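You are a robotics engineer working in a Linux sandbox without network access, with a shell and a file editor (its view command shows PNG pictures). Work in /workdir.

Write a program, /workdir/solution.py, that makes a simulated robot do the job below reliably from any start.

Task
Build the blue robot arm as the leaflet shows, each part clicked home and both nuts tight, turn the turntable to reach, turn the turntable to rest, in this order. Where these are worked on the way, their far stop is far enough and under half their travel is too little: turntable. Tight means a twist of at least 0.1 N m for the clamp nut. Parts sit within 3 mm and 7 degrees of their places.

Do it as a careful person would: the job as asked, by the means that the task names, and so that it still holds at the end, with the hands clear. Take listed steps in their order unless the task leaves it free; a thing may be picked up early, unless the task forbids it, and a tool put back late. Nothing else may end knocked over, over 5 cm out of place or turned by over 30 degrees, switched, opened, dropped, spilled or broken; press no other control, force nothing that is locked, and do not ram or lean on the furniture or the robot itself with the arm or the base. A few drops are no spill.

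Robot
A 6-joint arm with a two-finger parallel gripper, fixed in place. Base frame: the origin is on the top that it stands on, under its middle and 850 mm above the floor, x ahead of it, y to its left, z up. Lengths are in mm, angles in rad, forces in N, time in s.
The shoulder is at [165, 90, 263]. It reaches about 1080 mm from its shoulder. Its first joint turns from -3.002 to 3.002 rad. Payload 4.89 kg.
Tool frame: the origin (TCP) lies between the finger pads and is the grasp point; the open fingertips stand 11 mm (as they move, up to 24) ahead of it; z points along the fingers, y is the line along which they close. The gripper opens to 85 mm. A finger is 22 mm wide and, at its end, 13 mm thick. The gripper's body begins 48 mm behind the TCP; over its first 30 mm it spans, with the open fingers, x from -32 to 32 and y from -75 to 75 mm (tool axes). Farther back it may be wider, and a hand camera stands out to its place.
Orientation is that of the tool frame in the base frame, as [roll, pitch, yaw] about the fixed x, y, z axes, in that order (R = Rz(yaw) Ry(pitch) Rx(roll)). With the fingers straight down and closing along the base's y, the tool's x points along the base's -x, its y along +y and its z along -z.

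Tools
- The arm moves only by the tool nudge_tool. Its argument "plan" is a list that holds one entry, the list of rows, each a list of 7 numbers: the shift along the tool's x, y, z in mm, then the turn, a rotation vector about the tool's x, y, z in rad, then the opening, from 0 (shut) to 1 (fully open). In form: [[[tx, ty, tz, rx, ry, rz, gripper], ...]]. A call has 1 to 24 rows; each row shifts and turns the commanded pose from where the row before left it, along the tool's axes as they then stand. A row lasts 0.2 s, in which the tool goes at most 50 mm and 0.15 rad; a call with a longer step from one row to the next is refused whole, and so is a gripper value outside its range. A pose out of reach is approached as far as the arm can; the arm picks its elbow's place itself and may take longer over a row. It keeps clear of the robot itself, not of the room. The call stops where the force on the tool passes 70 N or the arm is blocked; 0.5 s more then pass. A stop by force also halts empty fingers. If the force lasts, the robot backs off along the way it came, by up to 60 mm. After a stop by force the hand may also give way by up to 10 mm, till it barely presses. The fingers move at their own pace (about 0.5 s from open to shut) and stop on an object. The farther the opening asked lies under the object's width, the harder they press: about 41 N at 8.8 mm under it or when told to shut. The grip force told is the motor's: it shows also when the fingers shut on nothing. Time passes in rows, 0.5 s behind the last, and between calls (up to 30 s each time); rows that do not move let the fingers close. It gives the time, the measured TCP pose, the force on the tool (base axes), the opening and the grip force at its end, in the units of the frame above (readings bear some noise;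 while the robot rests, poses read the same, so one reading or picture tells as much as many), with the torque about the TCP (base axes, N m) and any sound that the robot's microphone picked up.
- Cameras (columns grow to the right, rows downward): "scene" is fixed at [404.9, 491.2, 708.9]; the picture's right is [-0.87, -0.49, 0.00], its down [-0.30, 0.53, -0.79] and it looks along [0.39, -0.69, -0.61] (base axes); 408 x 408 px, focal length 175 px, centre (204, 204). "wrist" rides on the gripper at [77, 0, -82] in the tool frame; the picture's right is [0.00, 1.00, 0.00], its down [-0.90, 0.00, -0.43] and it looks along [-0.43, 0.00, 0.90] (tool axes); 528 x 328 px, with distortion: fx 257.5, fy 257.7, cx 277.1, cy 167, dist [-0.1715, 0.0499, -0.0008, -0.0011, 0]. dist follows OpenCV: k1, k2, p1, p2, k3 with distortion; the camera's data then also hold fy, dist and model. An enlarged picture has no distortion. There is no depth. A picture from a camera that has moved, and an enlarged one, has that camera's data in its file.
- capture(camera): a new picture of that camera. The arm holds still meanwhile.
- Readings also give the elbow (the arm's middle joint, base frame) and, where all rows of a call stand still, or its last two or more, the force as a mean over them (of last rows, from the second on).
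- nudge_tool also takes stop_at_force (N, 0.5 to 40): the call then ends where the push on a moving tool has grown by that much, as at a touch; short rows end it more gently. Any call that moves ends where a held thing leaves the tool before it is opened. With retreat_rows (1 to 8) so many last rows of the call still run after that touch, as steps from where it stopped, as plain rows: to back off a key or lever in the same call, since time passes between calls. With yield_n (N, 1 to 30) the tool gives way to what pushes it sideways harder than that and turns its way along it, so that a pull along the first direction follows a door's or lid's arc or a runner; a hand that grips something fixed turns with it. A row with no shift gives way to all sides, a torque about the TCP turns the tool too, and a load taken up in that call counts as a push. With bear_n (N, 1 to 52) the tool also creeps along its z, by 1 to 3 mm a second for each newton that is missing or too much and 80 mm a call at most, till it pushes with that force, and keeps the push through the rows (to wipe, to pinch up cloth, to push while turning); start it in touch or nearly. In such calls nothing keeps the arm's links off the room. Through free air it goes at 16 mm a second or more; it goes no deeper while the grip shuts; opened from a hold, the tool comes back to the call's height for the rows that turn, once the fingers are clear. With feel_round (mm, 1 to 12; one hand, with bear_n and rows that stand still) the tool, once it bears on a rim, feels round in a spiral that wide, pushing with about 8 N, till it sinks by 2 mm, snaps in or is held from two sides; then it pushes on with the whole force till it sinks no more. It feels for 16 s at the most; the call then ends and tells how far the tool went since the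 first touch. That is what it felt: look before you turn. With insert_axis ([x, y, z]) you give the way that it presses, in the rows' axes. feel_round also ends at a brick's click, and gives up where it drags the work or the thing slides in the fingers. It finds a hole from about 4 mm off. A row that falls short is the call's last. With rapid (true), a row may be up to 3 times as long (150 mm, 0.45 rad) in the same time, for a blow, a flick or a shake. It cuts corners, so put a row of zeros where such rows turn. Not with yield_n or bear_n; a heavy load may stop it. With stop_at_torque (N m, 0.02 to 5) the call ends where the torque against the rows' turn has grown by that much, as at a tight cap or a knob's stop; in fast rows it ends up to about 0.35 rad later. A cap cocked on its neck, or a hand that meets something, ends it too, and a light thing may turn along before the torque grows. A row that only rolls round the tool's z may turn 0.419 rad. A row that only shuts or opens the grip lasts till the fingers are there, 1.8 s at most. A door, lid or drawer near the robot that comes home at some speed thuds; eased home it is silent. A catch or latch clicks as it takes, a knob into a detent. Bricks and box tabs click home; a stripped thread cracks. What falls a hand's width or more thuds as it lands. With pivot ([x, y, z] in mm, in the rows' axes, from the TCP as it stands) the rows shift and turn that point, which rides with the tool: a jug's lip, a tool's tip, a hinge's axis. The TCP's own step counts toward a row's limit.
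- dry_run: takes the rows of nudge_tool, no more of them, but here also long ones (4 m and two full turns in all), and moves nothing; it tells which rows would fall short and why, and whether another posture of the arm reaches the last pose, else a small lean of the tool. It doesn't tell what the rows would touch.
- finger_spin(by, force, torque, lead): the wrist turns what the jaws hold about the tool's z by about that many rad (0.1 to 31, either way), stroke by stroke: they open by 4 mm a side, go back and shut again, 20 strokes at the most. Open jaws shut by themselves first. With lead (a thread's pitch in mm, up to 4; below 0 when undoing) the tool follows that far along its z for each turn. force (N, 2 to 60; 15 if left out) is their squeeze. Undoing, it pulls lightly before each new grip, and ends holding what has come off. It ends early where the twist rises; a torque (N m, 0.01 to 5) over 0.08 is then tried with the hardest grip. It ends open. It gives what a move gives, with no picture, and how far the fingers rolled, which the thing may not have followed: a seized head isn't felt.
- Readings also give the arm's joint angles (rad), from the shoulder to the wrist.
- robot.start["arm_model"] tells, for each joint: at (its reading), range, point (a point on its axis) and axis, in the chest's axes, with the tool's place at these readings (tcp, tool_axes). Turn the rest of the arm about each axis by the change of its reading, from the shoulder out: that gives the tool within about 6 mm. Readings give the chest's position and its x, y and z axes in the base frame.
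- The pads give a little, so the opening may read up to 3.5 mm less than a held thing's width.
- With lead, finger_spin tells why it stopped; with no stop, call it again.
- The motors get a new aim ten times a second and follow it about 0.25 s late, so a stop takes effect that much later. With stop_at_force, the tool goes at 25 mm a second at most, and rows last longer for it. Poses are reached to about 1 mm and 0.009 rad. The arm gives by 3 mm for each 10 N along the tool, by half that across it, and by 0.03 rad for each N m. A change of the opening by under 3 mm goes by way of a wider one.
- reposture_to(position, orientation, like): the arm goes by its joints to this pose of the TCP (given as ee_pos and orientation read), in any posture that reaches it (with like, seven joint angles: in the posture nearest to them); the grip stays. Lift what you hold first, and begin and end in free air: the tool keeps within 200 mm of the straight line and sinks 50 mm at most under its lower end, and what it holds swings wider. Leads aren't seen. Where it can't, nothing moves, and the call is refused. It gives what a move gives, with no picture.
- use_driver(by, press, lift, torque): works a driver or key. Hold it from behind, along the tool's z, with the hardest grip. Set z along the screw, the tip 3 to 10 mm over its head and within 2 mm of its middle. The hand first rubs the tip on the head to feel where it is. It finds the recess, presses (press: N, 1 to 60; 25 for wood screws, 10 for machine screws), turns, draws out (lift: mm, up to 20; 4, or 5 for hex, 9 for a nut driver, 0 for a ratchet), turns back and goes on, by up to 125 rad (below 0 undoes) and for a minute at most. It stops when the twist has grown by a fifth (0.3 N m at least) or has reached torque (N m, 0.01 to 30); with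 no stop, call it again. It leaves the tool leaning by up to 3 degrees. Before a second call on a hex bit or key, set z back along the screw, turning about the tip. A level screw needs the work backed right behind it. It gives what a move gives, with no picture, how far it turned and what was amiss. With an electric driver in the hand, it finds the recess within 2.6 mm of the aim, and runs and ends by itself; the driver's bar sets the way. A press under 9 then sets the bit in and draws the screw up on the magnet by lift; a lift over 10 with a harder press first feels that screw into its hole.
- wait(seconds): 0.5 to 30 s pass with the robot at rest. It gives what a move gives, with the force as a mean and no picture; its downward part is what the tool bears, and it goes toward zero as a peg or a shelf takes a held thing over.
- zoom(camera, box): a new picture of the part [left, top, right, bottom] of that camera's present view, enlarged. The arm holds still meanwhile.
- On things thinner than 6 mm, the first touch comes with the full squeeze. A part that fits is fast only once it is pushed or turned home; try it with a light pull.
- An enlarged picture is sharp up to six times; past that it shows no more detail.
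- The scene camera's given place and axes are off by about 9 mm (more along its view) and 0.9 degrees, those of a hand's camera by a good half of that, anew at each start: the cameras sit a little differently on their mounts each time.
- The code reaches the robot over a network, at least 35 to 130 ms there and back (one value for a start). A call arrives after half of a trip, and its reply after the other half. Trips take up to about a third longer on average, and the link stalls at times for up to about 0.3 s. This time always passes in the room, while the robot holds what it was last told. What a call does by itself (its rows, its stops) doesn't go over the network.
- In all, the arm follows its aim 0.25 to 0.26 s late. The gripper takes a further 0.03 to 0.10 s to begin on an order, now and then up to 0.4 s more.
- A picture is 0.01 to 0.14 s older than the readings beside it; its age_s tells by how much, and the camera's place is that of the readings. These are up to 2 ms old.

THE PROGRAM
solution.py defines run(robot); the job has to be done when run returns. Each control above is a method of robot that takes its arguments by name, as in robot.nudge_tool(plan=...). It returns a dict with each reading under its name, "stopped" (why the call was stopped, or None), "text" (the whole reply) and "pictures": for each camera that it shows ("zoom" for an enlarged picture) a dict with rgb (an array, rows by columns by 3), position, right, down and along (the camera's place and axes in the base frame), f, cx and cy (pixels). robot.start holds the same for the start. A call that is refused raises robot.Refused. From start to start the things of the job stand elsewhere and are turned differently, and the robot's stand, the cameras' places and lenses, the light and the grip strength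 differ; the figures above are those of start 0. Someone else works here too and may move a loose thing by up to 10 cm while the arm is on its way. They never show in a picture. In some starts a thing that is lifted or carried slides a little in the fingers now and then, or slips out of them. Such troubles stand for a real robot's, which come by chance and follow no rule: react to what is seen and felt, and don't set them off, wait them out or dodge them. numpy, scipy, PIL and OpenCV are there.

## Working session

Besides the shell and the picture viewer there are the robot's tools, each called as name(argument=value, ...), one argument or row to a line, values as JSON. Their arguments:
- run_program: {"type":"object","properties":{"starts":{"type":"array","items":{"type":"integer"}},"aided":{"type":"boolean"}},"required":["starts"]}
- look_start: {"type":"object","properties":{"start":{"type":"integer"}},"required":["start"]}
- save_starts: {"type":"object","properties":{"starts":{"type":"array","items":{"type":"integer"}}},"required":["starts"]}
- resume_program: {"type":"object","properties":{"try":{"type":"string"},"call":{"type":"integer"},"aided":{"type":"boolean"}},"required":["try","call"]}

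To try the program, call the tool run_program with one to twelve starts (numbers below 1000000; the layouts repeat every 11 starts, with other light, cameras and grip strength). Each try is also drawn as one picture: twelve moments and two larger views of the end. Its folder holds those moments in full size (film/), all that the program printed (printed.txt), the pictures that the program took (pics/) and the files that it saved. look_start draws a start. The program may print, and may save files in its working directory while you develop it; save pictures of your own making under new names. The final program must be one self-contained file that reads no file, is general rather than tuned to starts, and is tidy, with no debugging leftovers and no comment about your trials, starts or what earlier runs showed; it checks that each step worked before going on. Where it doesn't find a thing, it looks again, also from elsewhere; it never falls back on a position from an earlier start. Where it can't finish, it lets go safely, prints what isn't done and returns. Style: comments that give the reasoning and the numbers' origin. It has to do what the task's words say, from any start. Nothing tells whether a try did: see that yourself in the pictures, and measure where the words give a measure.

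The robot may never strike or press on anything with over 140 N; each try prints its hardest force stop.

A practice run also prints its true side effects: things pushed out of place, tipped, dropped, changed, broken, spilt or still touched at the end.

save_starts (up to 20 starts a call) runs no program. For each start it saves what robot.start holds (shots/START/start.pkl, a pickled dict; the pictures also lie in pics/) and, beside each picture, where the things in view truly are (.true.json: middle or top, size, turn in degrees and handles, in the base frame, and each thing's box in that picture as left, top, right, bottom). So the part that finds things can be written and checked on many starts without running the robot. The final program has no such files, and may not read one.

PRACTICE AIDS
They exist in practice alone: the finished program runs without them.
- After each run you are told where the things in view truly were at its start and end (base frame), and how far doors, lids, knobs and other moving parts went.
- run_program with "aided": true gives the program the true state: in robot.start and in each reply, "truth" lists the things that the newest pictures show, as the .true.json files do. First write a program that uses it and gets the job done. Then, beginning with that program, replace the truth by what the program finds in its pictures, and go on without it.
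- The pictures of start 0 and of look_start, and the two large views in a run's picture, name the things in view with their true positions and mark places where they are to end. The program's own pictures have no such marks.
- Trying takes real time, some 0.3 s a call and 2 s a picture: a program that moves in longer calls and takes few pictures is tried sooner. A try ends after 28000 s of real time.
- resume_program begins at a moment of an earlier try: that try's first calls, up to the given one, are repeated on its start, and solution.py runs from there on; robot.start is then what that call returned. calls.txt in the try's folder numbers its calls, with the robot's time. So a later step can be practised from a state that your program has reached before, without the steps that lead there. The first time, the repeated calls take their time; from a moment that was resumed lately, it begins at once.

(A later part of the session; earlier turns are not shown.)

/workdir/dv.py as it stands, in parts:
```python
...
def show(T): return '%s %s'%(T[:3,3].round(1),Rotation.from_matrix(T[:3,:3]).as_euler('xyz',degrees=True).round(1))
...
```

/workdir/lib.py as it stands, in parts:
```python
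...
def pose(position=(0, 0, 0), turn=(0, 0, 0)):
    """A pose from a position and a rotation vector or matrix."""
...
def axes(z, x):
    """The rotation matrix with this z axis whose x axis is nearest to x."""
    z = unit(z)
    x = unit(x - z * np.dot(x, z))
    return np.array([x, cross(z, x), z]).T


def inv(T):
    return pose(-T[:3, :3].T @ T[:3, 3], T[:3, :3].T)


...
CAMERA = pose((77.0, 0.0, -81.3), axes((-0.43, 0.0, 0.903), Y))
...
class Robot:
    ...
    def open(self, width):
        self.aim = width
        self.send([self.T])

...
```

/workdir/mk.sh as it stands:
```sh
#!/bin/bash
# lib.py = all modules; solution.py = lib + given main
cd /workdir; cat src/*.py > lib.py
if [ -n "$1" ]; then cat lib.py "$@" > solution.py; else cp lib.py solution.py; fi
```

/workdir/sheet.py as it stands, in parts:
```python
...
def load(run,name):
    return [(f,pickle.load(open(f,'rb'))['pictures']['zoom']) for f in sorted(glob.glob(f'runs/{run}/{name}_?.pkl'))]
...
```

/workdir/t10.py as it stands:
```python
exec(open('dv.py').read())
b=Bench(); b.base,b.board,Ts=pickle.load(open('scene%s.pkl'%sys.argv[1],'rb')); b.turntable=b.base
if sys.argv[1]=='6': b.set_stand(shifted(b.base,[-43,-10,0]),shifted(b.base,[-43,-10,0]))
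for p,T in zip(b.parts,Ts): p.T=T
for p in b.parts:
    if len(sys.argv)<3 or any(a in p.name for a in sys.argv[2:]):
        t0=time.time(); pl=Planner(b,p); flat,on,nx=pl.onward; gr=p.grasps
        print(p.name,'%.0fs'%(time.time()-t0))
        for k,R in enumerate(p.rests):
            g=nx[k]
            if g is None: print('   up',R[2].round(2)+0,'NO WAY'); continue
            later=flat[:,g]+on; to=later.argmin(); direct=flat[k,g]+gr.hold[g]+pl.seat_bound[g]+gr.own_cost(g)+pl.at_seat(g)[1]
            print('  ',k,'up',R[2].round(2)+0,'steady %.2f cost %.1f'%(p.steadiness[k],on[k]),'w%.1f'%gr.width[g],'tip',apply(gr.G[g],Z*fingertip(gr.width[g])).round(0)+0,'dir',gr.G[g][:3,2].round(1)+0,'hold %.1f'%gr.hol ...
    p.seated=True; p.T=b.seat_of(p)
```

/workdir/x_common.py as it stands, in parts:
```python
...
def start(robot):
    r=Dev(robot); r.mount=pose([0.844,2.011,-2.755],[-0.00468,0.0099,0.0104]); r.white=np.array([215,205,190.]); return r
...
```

```bash
cd /workdir && cat runs/018_start1/log.txt | cut -c1-200 | head -150
```

```text
  29 calibrated True [ 759.4 -469.4    0. ][  0.   0. -45.] [  1.6  -4.1 -10.3] [ 3.5  9.6 -4.7]
  54   search 9 {'battery p': 0.46, 'control b': 0.43, 'shoulder ': 0.5, 'clamp bar': 0.77, 'left clam': 0.57, 'right cla': 0.4, 'upper arm': 0.52, 'elbow ser': 0.5, 'servo cli': 0.69, 'forearm': 0.35
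  54 == battery pack  rt 434 cpu 119
  89   examine 0.51 [ 564.8 -559.2    8.1][-0.1  0.   1. ] moved 0.2 0.01 ['o1', 'o2']
  89   take w29.7+12 tip[ 4.  0. 15.] dir[ 0.3  0.  -1. ] lean 15 roll -1.1 cost 1.3 seat 
 102   holds w29.9 [-0.2  0.   0.7][0.  0.4 0. ]
 109   regard kept 0.14 free 0.41 [-0.3 -0.3  5.3][ 0.2 -1.2 -0.3] SLIP 0.45 [ 0.1 -0.2  5.2][ 0.3 -1.2 -0.4]
 109   track 0.43 [0.1 0.4 0. ][ 0.   0.  -0.1] angle 0.0 ['o3']
 111   regard kept 0.44 free 0.47 [-0.2  0.1  0.2][-0.1 -0.7  0.3] 
 111   track 0.46 [0.4 0.1 0. ][ 0.  0. -0.] angle 0.0 ['o4']
 117      nudge_ {'stop_at_force': 4} h=8.9 F [ 0.4 -0.6 -0.9] w29.9 ['stopped in row 3: force']
 122      nudge_ {'bear_n': 10} h=0.8 F [-0.2 -1.7  0.4] w29.9 ['the tool went since the first touch: [-0.1, 0.0, -5.0]', 'heard: snap', 'stopped in row 3: it sank and bears again, or is held from two
 122   home True [ 0.3 -0.2  0.8][ 0.1 -0.6 -0. ]
 124   sits battery pack True 0.67 0.67 [ 0.1 -0.3  0.9][0.6 0.1 0. ] ['o5']
 124 == control board  rt 499 cpu 124
 130   examine 0.40 [ 737.9 -609.8    0. ][ -0.    0.  165.1] moved 0.2 0.00 ['o6', 'o7']
 130   take w35.8+12 tip[0. 0. 5.] dir[ 0.  0. -1.] lean 0 roll -0.6 cost 8.5 PARK 
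 146   holds w36.0 [-0.5  0.   0.2][ 0.  -0.2  0. ]
 153   regard kept 0.48 free 0.49 [-0.8  0.2  0.4][ 0.1 -0.1  0.5] 
 156      nudge_ {'stop_at_force': 3} h=-7.7 F [-0.3  0.8  1.1] w36.0 ['stopped in row 10: force']
 158 == control board  rt 537 cpu 130
 164   examine 0.42 [ 561.6 -554.6    8.1][ 0.1  0.2 29.6] moved 0.5 0.01 ['o8', 'o9']
 164   take w35.8+12 tip[0. 0. 6.] dir[ 0.3  0.  -1. ] lean 15 roll -1.6 cost 2.5 seat 
 179   holds w36.1 [ 0.6  0.  -0.1][ 0.  -0.1  0. ]
 184   regard kept 0.37 free 0.53 [-0.5 -0.3  2. ][-0.   2.8 -0. ] SLIP 0.53 [-1.5 -0.3  2. ][-0.   2.8 -0. ]
 184   track 0.42 [ 1.1 -0.3  0. ][0.  0.  0.2] angle 0.0 ['o10']
 190      nudge_ {'stop_at_force': 4} h=3.8 F [-1.   0.8  0. ] w36.1 ['stopped in row 5: force']
 192      nudge_ {'bear_n': 10} h=-0.3 F [0.2 1.1 0.3] w36.1 ['the tool went since the first touch: [-0.5, 0.0, -0.7]', 'heard: snap', 'stopped in row 3: it sank and bears again, or is held from two s
 192   home True [-1.  -0.4 -0.3][ 0.1 -0.2  0.3]
 195   sits control board True 0.63 0.69 [-1.6 -0.5 -0.1][ 0.  -0.3  0.4] ['o11']
 195 == shoulder servo  rt 577 cpu 133
 201   examine 0.51 [ 484.3 -326.2    4.6][ -7.6   6.3 -15. ] moved 0.4 0.03 ['o12', 'o13']
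 201   take w36.7+12 tip[15.  0. 13.] dir[ 0.  0. -1.] lean 10 roll -0.5 cost 3.0 seat 
 214   holds w38.0 [ 0.3  0.  -0.6][ 0.  -0.2  0. ]
 221   regard kept 0.51 free 0.52 [-0.2 -0.4  0.1][ 0.  -0.3  0.4] 
 221   track 0.62 [-1.6 -0.3  0. ][ 0.   0.  -0.3] angle -0.3 ['o14']
 228      nudge_ {'stop_at_force': 4} h=-0.1 F [ 1.4 -2.1 -1.9] w38.0 ['heard: snap', 'stopped in row 8: force']
 228   home True [-0.7  0.2 -0.1][ 0.3  0.1 -0.1]
 230   sits shoulder servo True 0.53 0.53 [ 0.1 -0.2 -0.1][ 0.3  0.5 -0.5] ['o15']
 230 == clamp bar  rt 616 cpu 138
 240   examine 0.66 [ 784.6 -751.     0.1][  0.6  -0.1 114.1] moved 0.3 0.01 ['o16', 'o17']
 240   take w15.9+12 tip[-8.  0. 10.] dir[-0.7  0.  -0.7] lean 45 roll 0.2 cost 7.6 seat 
 256   holds w16.0 [0.7 0.  0.3][ 0. -0.  0.]
 262   regard kept 0.64 free 0.67 [-0.4 -0.1  0.8][-0.2  0.2 -0.1] 
 262   track 0.52 [ 0.2 -0.1  0. ][ 0.  0. -0.] angle -0.3 ['o18']
 269      nudge_ {'stop_at_force': 4} h=0.3 F [ 0.4 -0.3 -0.2] w16.0 ['stopped in row 10: force']
 269   home True [-0.4 -0.2  0.3][   0.3    0.2 -179.9]
 272   sits clamp bar True 0.60 0.64 [-1.3 -0.6  0.5][ 0.5  0.3 -0.3] ['o19']
 272 == left clamp nut  rt 656 cpu 143
 277   examine 0.38 [ 644.8 -616.1    8. ][-0.2  0.1  6.9] moved 0.2 0.03 ['o20', 'o21']
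 277   take w16.7+12 tip[0. 0. 5.] dir[ 0.  0. -1.] lean 0 roll 0.5 cost 2.6 seat 
 290   holds w16.6 [-0.5  0.   0.3][ 0.  -0.1  0. ]
 296   regard kept 0.38 free 0.38 [-1.2 -0.2  0.5][-0.   1.6  0. ] 
 296   track 0.60 [-0.   0.2  0. ][0.  0.  0.1] angle -0.2 ['o22']
 300      nudge_ {'stop_at_force': 3} h=5.1 F [-0.8  1.  -0.3] w16.6 ['stopped in row 5: force']
 367      finger {} [ 747.1 -433.8  129.1] F [0.5 0.5 0. ] w25.4 ['fingers rolled: 21.468', 'strokes: 8']
 440      finger {} [ 747.1 -433.3  127.9] F [ 0.  -0.7  0.8] w25.4 ['fingers rolled: 16.65', 'strokes: 8', 'stopped: the twist at the wrist rose to the torque asked for']
 442   sits left clamp nut True 0.37 0.40 [-0.6 -0.1 -0.4][-1.   0.8  0. ] ['o23']
 442 == right clamp nut  rt 829 cpu 148
 448   examine 0.46 [ 481.5 -533.7    8. ][ 0.1 -0.   6.6] moved 0.1 0.05 ['o24', 'o25']
 448   take w16.7+12 tip[0. 0. 5.] dir[ 0.  0. -1.] lean 0 roll -0.2 cost 2.6 seat 
 461   holds w16.4 [-0.   0.   0.5][0.  0.1 0. ]
 466   regard kept 0.34 free 0.39 [-0.6 -0.3  1.2][-0.1  1.   0. ] SLIP 0.40 [-1.8 -0.3  2.6][0.  0.4 0. ]
 466   track 0.48 [-0.8 -0.2  0. ][ 0.   0.  -0.2] angle -0.4 ['o26']
 468   regard kept 0.38 free 0.44 [-0.5 -0.2 -0.5][-0.  0.  0.] 
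 468   track 0.47 [ 0.1 -0.   0. ][0.  0.  0.2] angle -0.3 ['o27']
 474      nudge_ {'stop_at_force': 3} h=4.6 F [-0.3 -0.3  0.2] w16.4 ['stopped in row 6: force']
 533      finger {} [ 795.  -480.9  132.2] F [ 0.5 -0.3  0.2] w25.5 ['fingers rolled: 18.326', 'strokes: 7']
 599      finger {} [ 795.8 -481.4  130.7] F [-0.9 -0.7  0.9] w25.5 ['fingers rolled: 18.85', 'strokes: 7']
 630      finger {} [ 795.7 -481.1  130.3] F [ 1.1 -0.6  0.4] w25.5 ['fingers rolled: 3.229', 'strokes: 4', 'stopped: the twist at the wrist rose to the torque asked for']
 632   sits right clamp nut True 0.38 0.42 [-0.7  0.4  1.1][-2.8  0.8 -0.3] ['o28']
 632 == upper arm  rt 1052 cpu 155
 638   examine 0.55 [ 371.5 -298.6    7.8][ 92.2  -0.1 -70.5] moved 0.6 0.02 ['o29', 'o30']
 638   take w39.8+7 tip[-12.  10. 104.] dir[ 0.  -0.5 -0.9] lean 62 roll 0.5 cost 7.0 seat 
 647      nudge_ {} [ 241.8 -335.3  110. ] F [-0.9  0.1 -0.9] w46.9 ["out of reach, approached as far as the arm can: row 17 (row 17: the arm would meet the robot's body; short by "]
 647   SETBACK the arm stopped on its way: out of reach
 648 == upper arm  rt 1070 cpu 160
 653   examine 0.51 [ 371.6 -298.8    7.8][ 92.2  -0.1 -70.6] moved 0.1 0.00 ['o31', 'o32']
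 653   take w39.8+7 tip[-12.  10. 104.] dir[ 0.  -0.5 -0.9] lean 62 roll 0.5 cost 8.5 seat 
 660      nudge_ {} [ 242.4 -334.5  112.2] F [ 0.5  0.8 -0.2] w47.3 ["out of reach, approached as far as the arm can: row 16 (row 16: the arm would meet the robot's body; short by "]
 660   SETBACK the arm stopped on its way: out of reach
 661 == upper arm  rt 1083 cpu 164
 666   examine 0.51 [ 371.8 -298.6    7.8][ 92.2   0.1 -70.6] moved 0.3 0.00 ['o33', 'o34']
 666   take w39.8+7 tip[-12.  10. 104.] dir[ 0.  -0.5 -0.9] lean 62 roll 0.5 cost 10.2 seat 
 674      nudge_ {} [ 242.6 -333.7  111.6] F [0.3 0.1 0.6] w46.9 ["out of reach, approached as far as the arm can: row 17 (row 17: the arm would meet the robot's body; short by "]
 674   SETBACK the arm stopped on its way: out of reach
 675 == upper arm  rt 1099 cpu 168
 681   examine 0.52 [ 371.5 -298.9    7.8][ 92.3   0.1 -70.7] moved 0.4 0.00 ['o35', 'o36']
 681   take w39.8+7 tip[-12.  10. 104.] dir[ 0.  -0.5 -0.9] lean 62 roll 0.5 cost 11.5 seat 
 689      nudge_ {} [ 240.8 -333.2  113. ] F [-0.1 -0.8  0.6] w47.5 ["out of reach, approached as far as the arm can: row 17 (row 17: the arm would meet the robot's body; short by "]
 689   SETBACK the arm stopped on its way: out of reach
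 690 == upper arm  rt 1113 cpu 171
 695   examine 0.54 [ 371.7 -298.9    7.8][ 92.2  -0.1 -70.6] moved 0.1 0.00 ['o37', 'o38']
 695   take w39.8+7 tip[-12.  10. 104.] dir[ 0.  -0.5 -0.9] lean 62 roll 0.5 cost 13.1 seat 
 703      nudge_ {} [ 241.7 -333.   109.6] F [-0.3 -0.6  0.5] w47.1 ["out of reach, approached as far as the arm can: row 17 (row 17: the arm would meet the robot's body; short by "]
 703   SETBACK the arm stopped on its way: out of reach
 704 == upper arm  rt 1128 cpu 175
 709   examine 0.54 [ 371.7 -298.7    7.9][ 92.3  -0.1 -70.5] moved 0.1 0.00 ['o39', 'o40']
 709   take w39.8+7 tip[-12.  10. 104.] dir[ 0.  -0.5 -0.9] lean 62 roll 0.5 cost 14.6 seat 
 716      nudge_ {} [ 242.4 -334.3  110.7] F [ 0.4 -0.7 -0.5] w47.2 ["out of reach, approached as far as the arm can: row 17 (row 17: the arm would meet the robot's body; short by "]
 716   SETBACK the arm stopped on its way: out of reach
 718 == upper arm  rt 1143 cpu 179
 723   examine 0.53 [ 371.7 -298.8    7.8][ 92.2  -0.1 -70.6] moved 0.1 0.00 ['o41', 'o42']
 723   take w39.8+7 tip[-12.  10. 104.] dir[ 0.  -0.5 -0.9] lean 62 roll 0.5 cost 16.1 seat 
 730      nudge_ {} [ 241.  -335.8  112.4] F [ 0.6  1.  -0.3] w47.4 ["out of reach, approached as far as the arm can: row 17 (row 17: the arm would meet the robot's body; short by "]
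 730   SETBACK the arm stopped on its way: out of reach
 731 == upper arm  rt 1158 cpu 183
 737   examine 0.52 [ 371.6 -298.8    7.7][ 92.2  -0.1 -70.6] moved 0.1 0.00 ['o43', 'o44']
 737   take w39.8+7 tip[-12.  10. 104.] dir[ 0.  -0.5 -0.9] lean 62 roll 0.5 cost 17.6 seat 
 744      nudge_ {} [ 241.8 -335.9  111.7] F [-0.2 -0.2  0.3] w47.3 ["out of reach, approached as far as the arm can: row 16 (row 16: the arm would meet the robot's body; short by "]
 744   SETBACK the arm stopped on its way: out of reach
 745 == upper arm  rt 1172 cpu 186
 750   examine 0.50 [ 371.8 -298.7    7.9][ 92.3  -0.1 -70.7] moved 0.3 0.00 ['o45', 'o46']
 750   take w39.8+7 tip[-12.  10. 104.] dir[ 0.  -0.5 -0.9] lean 62 roll 0.5 cost 19.2 seat 
 758      nudge_ {} [ 243.2 -334.7  110.7] F [ 0.1  0.  -0.3] w47.1 ["out of reach, approached as far as the arm can: row 17 (row 17: the arm would meet the robot's body; short by "]
 758   SETBACK the arm stopped on its way: out of reach
 758 == upper arm  rt 1184 cpu 190
 764   examine 0.50 [ 371.7 -298.9    7.8][ 92.2   0.2 -70.7] moved 0.2 0.01 ['o47', 'o48']
 764   take w39.8+7 tip[-12.  10. 104.] dir[ 0.  -0.5 -0.9] lean 62 roll 0.5 cost 20.6 seat 
 771      nudge_ {} [ 242.8 -334.9  112. ] F [0.2 0.4 0.2] w47.1 ["out of reach, approached as far as the arm can: row 17 (row 17: the arm would meet the robot's body; short by "]
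 771   SETBACK the arm stopped on its way: out of reach
 772 == upper arm  rt 1198 cpu 194
 778   examine 0.54 [ 371.7 -298.7    8. ][ 92.4  -0.1 -70.5] moved 0.1 0.01 ['o49', 'o50']
 778   take w39.8+7 tip[-12.  10. 104.] dir[ 0.  -0.5 -0.9] lean 62 roll 0.5 cost 22.1 seat 
 786      nudge_ {} [ 241.8 -334.9  113.4] F [ 0.3  0.6 -0.7] w47.1 ["out of reach, approached as far as the arm can: row 17 (row 17: the arm would meet the robot's body; short by "]
 786   SETBACK the arm stopped on its way: out of reach
 787 == upper arm  rt 1213 cpu 199
 792   examine 0.54 [ 371.8 -298.9    7.7][ 92.2  -0.1 -70.6] moved 0.2 0.00 ['o51', 'o52']
 792   take w39.8+7 tip[-12.  10. 104.] dir[ 0.  -0.5 -0.9] lean 62 roll 0.5 cost 23.7 seat 
 800      nudge_ {} [ 241.  -332.   112.3] F [1.  0.3 1.2] w47.0 ["out of reach, approached as far as the arm can: row 17 (row 17: the arm would meet the robot's body; short by "]
 800   SETBACK the arm stopped on its way: out of reach
 801 == upper arm  rt 1227 cpu 203
 807   examine 0.49 [ 371.6 -298.8    7.7][ 92.1   0.1 -70.7] moved 0.3 0.00 ['o53', 'o54']
 807   take w39.8+7 tip[-12.  10. 104.] dir[ 0.  -0.5 -0.9] lean 62 roll 0.5 cost 25.1 seat 
 815      nudge_ {} [ 243.3 -335.7  110.5] F [0.5 0.1 0.3] w47.5 ["out of reach, approached as far as the arm can: row 17 (row 17: the arm would meet the robot's body; short by "]
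 815   SETBACK the arm stopped on its way: out of reach
 816 == upper arm  rt 1241 cpu 208
 822   examine 0.49 [ 371.7 -298.8    7.8][ 92.1   0.2 -70.7] moved 0.1 0.00 ['o55', 'o56']
 822   take w39.8+7 tip[-12.  10. 104.] dir[ 0.  -0.5 -0.9] lean 62 roll 0.5 cost 26.6 seat 
 832      nudge_ {} [ 239.3 -333.   112.1] F [ 0.8 -0.1  0.9] w47.0 ["out of reach, approached as far as the arm can: row 17 (row 17: the arm would meet the robot's body; short by "]
 832   SETBACK the arm stopped on its way: out of reach
 833 GIVING UP Traceback (most recent call last):
  File "solution.py", line 2144, in run
    try: job.do()
         ~~~~~~^^
  File "solution.py", line 2064, in do
    self.build()
    ~~~~~~~~~~^^
  File "solution.py", line 2008, in build
    raise Stuck(f"the {part.name} could not be put in")
```

```bash
cd /workdir && grep -h "SETBACK" runs/017*/log.txt runs/018_start[2-8]/log.txt | cut -c6- | sort | uniq -c; grep -h "finger {" runs/018_start[28]/log.txt | cut -c1-260 | head -12; for s in 2 3 4 5 6 7 8; do echo S$s; grep -n "  search\|examine 0.[012]" runs/018_start$s/log.txt | cut -c1-130 | tail -n +2; done; python3 - <<'E'
exec(open('dv.py').read())
for s in range(11):
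    d=pickle.load(open('shots/%d/start.pkl'%s,'rb')); p=d['pictures']['wrist']
    T=pose(d['ee_pos'],Rotation.from_euler('xyz',d['orientation']).as_matrix())
    C=inv(T)@pose(p['position'],axes(p['along'],np.array(p['right'],float)))
    print(s,show(inv(CAMERA)@C))
E
```

```text
      2   SETBACK it did not come tight
      1   SETBACK it has slid in the fingers so that they would be in the way
      3   SETBACK it slipped out of the fingers
     14   SETBACK no free way was found
      1   SETBACK the fingers shut to 0 mm on it, not to 16
 303      finger {} [833.3 220.8 129.8] F [-1.4 -0.6  0.6] w0.0 ['heard: thud', 'fingers rolled: 2.443', 'strokes: 2', 'stopped: the grip shut on nothing']
 306      finger {} [833.3 220.8 129.8] F [ 0.2  0.2 -0.5] w0.0 ['fingers rolled: 0.0', 'strokes: 0', 'stopped: the jaws are shut, and hold nothing']
 308      finger {} [833.3 220.8 129.8] F [ 0.2 -0.2 -0.2] w0.0 ['fingers rolled: 0.0', 'strokes: 0', 'stopped: the jaws are shut, and hold nothing']
 310      finger {} [833.3 220.8 129.8] F [0.3 0.4 0. ] w0.0 ['fingers rolled: 0.0', 'strokes: 0', 'stopped: the jaws are shut, and hold nothing']
 312      finger {} [833.3 220.8 129.8] F [-0.3  0.9  0.5] w0.0 ['fingers rolled: 0.0', 'strokes: 0', 'stopped: the jaws are shut, and hold nothing']
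 314      finger {} [833.3 220.8 129.8] F [-0.2 -0.4 -0.7] w0.0 ['fingers rolled: 0.0', 'strokes: 0', 'stopped: the jaws are shut, and hold nothing']
 316      finger {} [832.  220.3 129.2] F [-0.4  0.5 -1.1] w0.1 ['fingers rolled: 2.443', 'strokes: 2', 'stopped: the grip shut on nothing']
 318      finger {} [832.  220.3 129.2] F [-0.1 -0.8 -0.3] w0.1 ['fingers rolled: 0.0', 'strokes: 0', 'stopped: the jaws are shut, and hold nothing']
 321      finger {} [832.  220.3 129.2] F [-0.8  0.3 -0.4] w0.1 ['fingers rolled: 0.0', 'strokes: 0', 'stopped: the jaws are shut, and hold nothing']
 323      finger {} [832.  220.3 129.2] F [-0.5 -0.4  0.5] w0.1 ['fingers rolled: 0.0', 'strokes: 0', 'stopped: the jaws are shut, and hold nothing']
 325      finger {} [832.  220.3 129.2] F [ 0.4  0.  -0.6] w0.1 ['fingers rolled: 0.0', 'strokes: 0', 'stopped: the jaws are shut, and hold nothing']
 327      finger {} [832.  220.3 129.2] F [ 1.  -0.5 -0.7] w0.1 ['fingers rolled: 0.0', 'strokes: 0', 'stopped: the jaws are shut, and hold nothing']
S2
44: 252   search 2 {'left clam': 0.33}
60: 320   examine 0.02 [836.6 220.1 102.1][ 0.3  1.2 -0.6] moved 0.9 0.01 ['o21', 'o22']
61: 320   search 2 {'left clam': 0.0}
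62: 327   search 2 {'left clam': 0.25}
63: 334   examine 0.14 [793.1 164.3  17.3][-165.4  -89.  -176.3] moved 1.8 0.15 ['o23', 'o24']
64: 334   search 2 {'left clam': 0.23}
65: 334   examine 0.19 [786.9 164.6  12.6][  0.  -33.   68.7] moved 2.2 0.06 ['o25', 'o26']
66: 354   search 9 {'left clam': 0.0}
67: 410   search 23 {'left clam': 0.42}
68: 423   examine 0.03 [302.3 187.7   0.4][  1.1 -26.6 -26.4] moved 3.2 0.03 ['o27', 'o28']
69: 423   search 2 {'left clam': 0.0}
70: 472   search 23 {'left clam': 0.0}
S3
S4
40: 251   examine 0.01 [718.6  -0.1   8. ][ 0.1  0.  36.7] moved 0.9 0.01 ['o15', 'o16']
41: 251   search 2 {'clamp bar': 0.64}
S5
37: 243   examine 0.02 [1044.7   38.4   -2.5][  2.7  -2.  -40.2] moved 6.6 0.06 ['o15', 'o16']
38: 243   search 2 {'clamp bar': 0.7}
51: 297   search 2 {'left clam': 0.34}
63: 480   search 2 {'right cla': 0.29}
85: 716   examine 0.08 [852.6 186.1  63.7][-3.3  0.6  0.2] moved 6.8 0.06 ['o35', 'o36']
86: 716   search 2 {'upper arm': 0.0}
87: 752   search 2 {'upper arm': 0.6}
147:1050   examine 0.02 [611.5  15.2 239.5][178.5  -3.7 -61.7] moved 0.9 0.08 ['o55', 'o56']
148:1050   search 2 {'upper arm': 0.59}
S6
53: 471   examine 0.28 [946.1  28.8   0. ][ 0.  -0.1 -0.8] moved 0.1 0.02 ['o23', 'o24']
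54: 471   search 2 {'right cla': 0.32}
55: 471   examine 0.29 [946.1  28.7   0. ][  0.1  -0.1 -92.9] moved 0.0 0.01 ['o25', 'o26']
S7
59: 461   search 2 {'right cla': 0.36}
101: 938   search 2 {'forearm': 0.0}
S8
5:  92   search 2 {'battery p': 0.33}
44: 267   search 2 {'left clam': 0.31}
60: 334   examine 0.02 [834.8 218.7  97.4][   0.1    0.1 -178.9] moved 3.1 0.02 ['o21', 'o22']
61: 334   search 2 {'left clam': 0.0}
62: 340   search 2 {'left clam': 0.0, 'right cla': 0.0}
63: 366   search 9 {'left clam': 0.29, 'right cla': 0.0}
64: 387   examine 0.22 [994.4 100.    0. ][  0.   0. -13.] moved 0.2 0.06 ['o23', 'o24']
65: 387   search 2 {'left clam': 0.22}
66: 442   search 23 {'left clam': 0.43, 'right cla': 0.22}
67: 462   examine 0.03 [298.3 189.5  -0. ][ 0.2 -0.6  5.3] moved 2.7 0.01 ['o25', 'o26']
68: 462   search 2 {'left clam': 0.0}
69: 516   search 23 {'left clam': 0.0}
0 [-0.2 -0.   0. ] [ 0.1  0.  -0. ]
1 [-0.4 -0.4 -0.2] [-0.1  0.   0. ]
2 [-0.4  0.1  0.3] [-0.1 -0.   0. ]
3 [0.6 0.2 0.1] [ 0.  -0.1 -0. ]
4 [-0.2  0.2  0.1] [-0.  0. -0.]
5 [-0.5 -0.4 -0.2] [-0.   0.1  0. ]
6 [ 0.  -0.6  0.3] [ 0. -0. -0.]
7 [ 0.1 -0.2  0. ] [-0.  -0.1 -0. ]
8 [ 0.3 -0.5  0.1] [-0.  -0.1  0. ]
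9 [-0.5  0.1 -0. ] [0.  0.1 0. ]
10 [-0.3 -0.4  0.3] [-0.   0.1 -0.1]
```

```bash
cd /workdir && ./mk.sh x_log.py && timeout 500 python3 t10.py 0 2>&1 | cut -c1-150
```

```text
<string>:1493: RuntimeWarning: invalid value encountered in subtract
battery pack 5s
   0 up [ 0.  0. -1.] steady 0.95 cost 16.8 w51.7 tip [ 0.  1. 10.] dir [ 0.  -0.7  0.7] hold 0.7 -> 2
   1 up [0. 0. 1.] steady 0.93 cost 1.3 w29.7 tip [ 4.  0. 15.] dir [ 0.3  0.  -1. ] hold 0.8 SEAT push 0.0
   2 up [0. 1. 0.] steady 0.62 cost 9.0 w51.7 tip [ 0.  1. 12.] dir [ 0.  -0.7 -0.7] hold 0.7 -> 1
   3 up [ 0. -1.  0.] steady 0.62 cost 9.0 w51.7 tip [ 0. -1. 12.] dir [ 0.   0.7 -0.7] hold 0.7 -> 1
   4 up [1. 0. 0.] steady 0.39 cost 9.2 w29.7 tip [14.  0. 10.] dir [-0.7  0.  -0.7] hold 0.7 -> 1
   5 up [-1.  0.  0.] steady 0.38 cost 9.2 w29.7 tip [-14.   0.  10.] dir [ 0.7  0.  -0.7] hold 0.7 -> 1
control board 1s
   up [ 0.08  0.   -1.  ] NO WAY
   1 up [0. 0. 1.] steady 0.78 cost 1.9 w35.8 tip [-5.  0.  5.] dir [ 0.  0. -1.] hold 0.9 SEAT push 0.1
   up [ 0.   -0.87  0.49] NO WAY
shoulder servo 5s
   0 up [0. 0. 1.] steady 0.92 cost 3.0 w36.7 tip [15.  0. 13.] dir [ 0.  0. -1.] hold 1.1 SEAT push 1.0
   1 up [ 0.   -0.37 -0.93] steady 0.60 cost 20.4 w36.7 tip [8. 0. 7.] dir [-0.5  0.   0.9] hold 0.8 -> 3
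   2 up [ 0. -1.  0.] steady 0.39 cost 15.8 w39.5 tip [ 0.  8. 21.] dir [ 0.   0.7 -0.7] hold 3.9 -> 0
   3 up [ 0.96 -0.26  0.  ] steady 0.34 cost 11.6 w36.7 tip [13.  0.  9.] dir [-0.7  0.  -0.7] hold 1.0 -> 0
   4 up [-0.58  0.81  0.  ] steady 0.27 cost 11.7 w39.5 tip [ 0.  6. 11.] dir [ 0.  -0.7 -0.7] hold 0.7 -> 0
   5 up [-0.96 -0.26  0.  ] steady 0.31 cost 19.4 w20.2 tip [-8. -3. 10.] dir [ 1.  -0.3  0. ] hold 0.6 -> 4
clamp bar 3s
   0 up [0. 0. 1.] steady 1.12 cost 1.5 w15.9 tip [0. 0. 3.] dir [ 0.  0. -1.] hold 0.9 SEAT push 0.0
   up [ 0. -1.  0.] NO WAY
left clamp nut 2s
   up [ 0.  0. -1.] NO WAY
   1 up [0. 0. 1.] steady 0.60 cost 2.7 w16.7 tip [0. 0. 5.] dir [ 0.  0. -1.] hold 2.6 SEAT push 0.0
   2 up [0.71 0.71 0.  ] steady 0.16 cost 26.2 w16.7 tip [0. 0. 3.] dir [ 0.9  0.  -0.5] hold 2.7 -> 3
   3 up [0.12 0.78 0.61] steady 0.13 cost 14.0 w16.7 tip [6. 0. 9.] dir [ 0.7  0.  -0.7] hold 2.3 -> 1
right clamp nut 2s
   up [ 0.  0. -1.] NO WAY
   1 up [0. 0. 1.] steady 0.60 cost 2.7 w16.7 tip [0. 0. 5.] dir [ 0.  0. -1.] hold 2.6 SEAT push 0.0
   2 up [0.71 0.71 0.  ] steady 0.16 cost 26.2 w16.7 tip [0. 0. 3.] dir [ 0.9  0.  -0.5] hold 2.7 -> 3
   3 up [0.12 0.78 0.61] steady 0.13 cost 14.0 w16.7 tip [6. 0. 9.] dir [ 0.7  0.  -0.7] hold 2.3 -> 1
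upper arm 2s
   0 up [ 0.    1.   -0.04] steady 0.99 cost 4.6 w39.8 tip [-12.   9. 101.] dir [ 0.  -0.5 -0.9] hold 1.0 SEAT push 1.2
   1 up [-1.    0.   -0.04] steady 0.50 cost 4.2 w13.8 tip [-3.  0. 13.] dir [ 0.9  0.  -0.5] hold 1.2 SEAT push 0.2
   2 up [ 0.   -0.97  0.26] steady 0.74 cost 3.2 w39.8 tip [-12.  12.  99.] dir [ 0.   0.5 -0.9] hold 0.9 SEAT push 0.8
   3 up [0.98 0.   0.2 ] steady 0.51 cost 26.2 w13.8 tip [ 1.  0. 11.] dir [-0.9  0.   0.5] hold 1.1 -> 4
   4 up [ 0.  0. -1.] steady 0.13 cost 14.9 w13.8 tip [-1.  0. 10.] dir [0.7 0.  0.7] hold 1.2 -> 1
elbow servo 5s
   0 up [0. 0. 1.] steady 0.82 cost 2.9 w31.3 tip [ 0. 10. 11.] dir [ 0.  0. -1.] hold 1.5 SEAT push 0.4
   1 up [ 0.   -0.43 -0.9 ] steady 0.61 cost 22.8 w31.3 tip [ 0. 12.  7.] dir [ 0.  -0.5  0.9] hold 2.3 -> 6
   2 up [ 0. -1.  0.] steady 0.36 cost 21.0 w17.0 tip [ 7. -2.  8.] dir [-0.5  0.9  0. ] hold 0.7 -> 4
   3 up [-0.73  0.69  0.  ] steady 0.20 cost 19.1 w17.0 tip [-1.  3.  8.] dir [ 0.3 -1.   0. ] hold 0.6 -> 6
   4 up [ 0.93 -0.36  0.  ] steady 0.30 cost 13.3 w29.6 tip [ 9.  0. 14.] dir [-0.9  0.  -0.5] hold 2.2 -> 0
   5 up [-0.93 -0.36  0.  ] steady 0.28 cost 21.0 w17.0 tip [-5.  3.  8.] dir [ 0.9 -0.5  0. ] hold 0.6 -> 6
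   6 up [0. 1. 0.] steady 0.15 cost 10.2 w31.3 tip [ 0.  1. 18.] dir [ 0.  -0.7 -0.7] hold 4.0 SEAT push 1.4
servo clip 3s
   0 up [0. 1. 0.] steady 0.89 cost 3.7 w48.4 tip [ 0.  4. 14.] dir [ 0.  -0.5 -0.9] hold 1.1 SEAT push 0.0
   1 up [ 0.  0. -1.] steady 0.68 cost 12.4 w48.4 tip [ 0.  2. 15.] dir [ 0.  -0.7  0.7] hold 1.4 -> 0
   2 up [0. 0. 1.] steady 0.36 cost 1.3 w48.4 tip [ 0. -5. 11.] dir [ 0.  0. -1.] hold 0.8 SEAT push 0.0
   3 up [1. 0. 0.] steady 0.27 cost 10.1 w13.9 tip [-8.  0. 18.] dir [ 0.5  0.  -0.9] hold 0.9 -> 2
forearm 2s
   0 up [ 0. -1.  0.] steady 0.95 cost 12.2 w16.0 tip [-101.   -4.   27.] dir [ 0.   0.5 -0.9] hold 2.7 -> 2
   1 up [0. 1. 0.] steady 0.93 cost 12.0 w16.0 tip [-101.    4.   27.] dir [ 0.  -0.5 -0.9] hold 2.7 -> 2
   2 up [0. 0. 1.] steady 0.50 cost 1.2 w13.8 tip [0. 0. 7.] dir [ 0.  0. -1.] hold 0.8 SEAT push 0.0
   up [-0.16  0.   -0.99] NO WAY
claw plate 1s
   0 up [0. 0. 1.] steady 1.22 cost 0.8 w13.8 tip [ 0.  0. 10.] dir [ 0.  0. -1.] hold 0.6 SEAT push 0.0
   1 up [ 0.05  0.   -1.  ] steady 0.60 cost 14.3 w49.6 tip [-48.   0.   9.] dir [0.5 0.  0.9] hold 1.0 -> 6
   up [-0.08 -0.81 -0.58] NO WAY
   up [-0.08  0.81 -0.58] NO WAY
   up [-0.33 -0.95  0.  ] NO WAY
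   up [-0.33  0.95  0.  ] NO WAY
   6 up [-1.  0.  0.] steady 0.18 cost 4.7 w13.8 tip [ 3.  0. 15.] dir [ 0.7  0.  -0.7] hold 1.0 SEAT push 0.1
claw servo 5s
   0 up [1. 0. 0.] steady 0.97 cost 14.7 w32.0 tip [ 2.  0. 12.] dir [-0.9  0.  -0.5] hold 4.9 -> 2
   1 up [-1.  0.  0.] steady 0.97 cost 14.7 w32.0 tip [-2.  0. 12.] dir [ 0.9  0.  -0.5] hold 4.9 -> 2
   2 up [0. 0. 1.] steady 0.44 cost 2.3 w32.0 tip [ 0.  0. 13.] dir [ 0.  0. -1.] hold 2.1 SEAT push 0.0
   3 up [0.   0.96 0.29] steady 0.41 cost 9.7 w11.9 tip [ 0.  0. 10.] dir [ 0.  -0.5 -0.9] hold 0.6 -> 2
   4 up [ 0.   -0.57 -0.82] steady 0.30 cost 17.3 w11.9 tip [ 0.  1. 11.] dir [0.  1.  0.3] hold 0.6 -> 5
   5 up [ 0.   -0.96  0.29] steady 0.37 cost 9.7 w11.9 tip [ 0.  0. 10.] dir [ 0.   0.5 -0.9] hold 0.6 -> 2
green claw finger 1s
   0 up [0. 0. 1.] steady 1.14 cost 3.2 w9.2 tip [-19.  -8.   4.] dir [ 0.  0. -1.] hold 0.6 SEAT push 1.6
   up [ 0.04  0.   -1.  ] NO WAY
   up [-0.26  0.96  0.  ] NO WAY
blue claw finger 1s
   0 up [0. 0. 1.] steady 1.15 cost 3.6 w9.2 tip [-19.   8.   4.] dir [ 0.  0. -1.] hold 0.6 SEAT push 1.6
   up [ 0.04  0.   -1.  ] NO WAY
   up [-0.26 -0.96  0.  ] NO WAY
```

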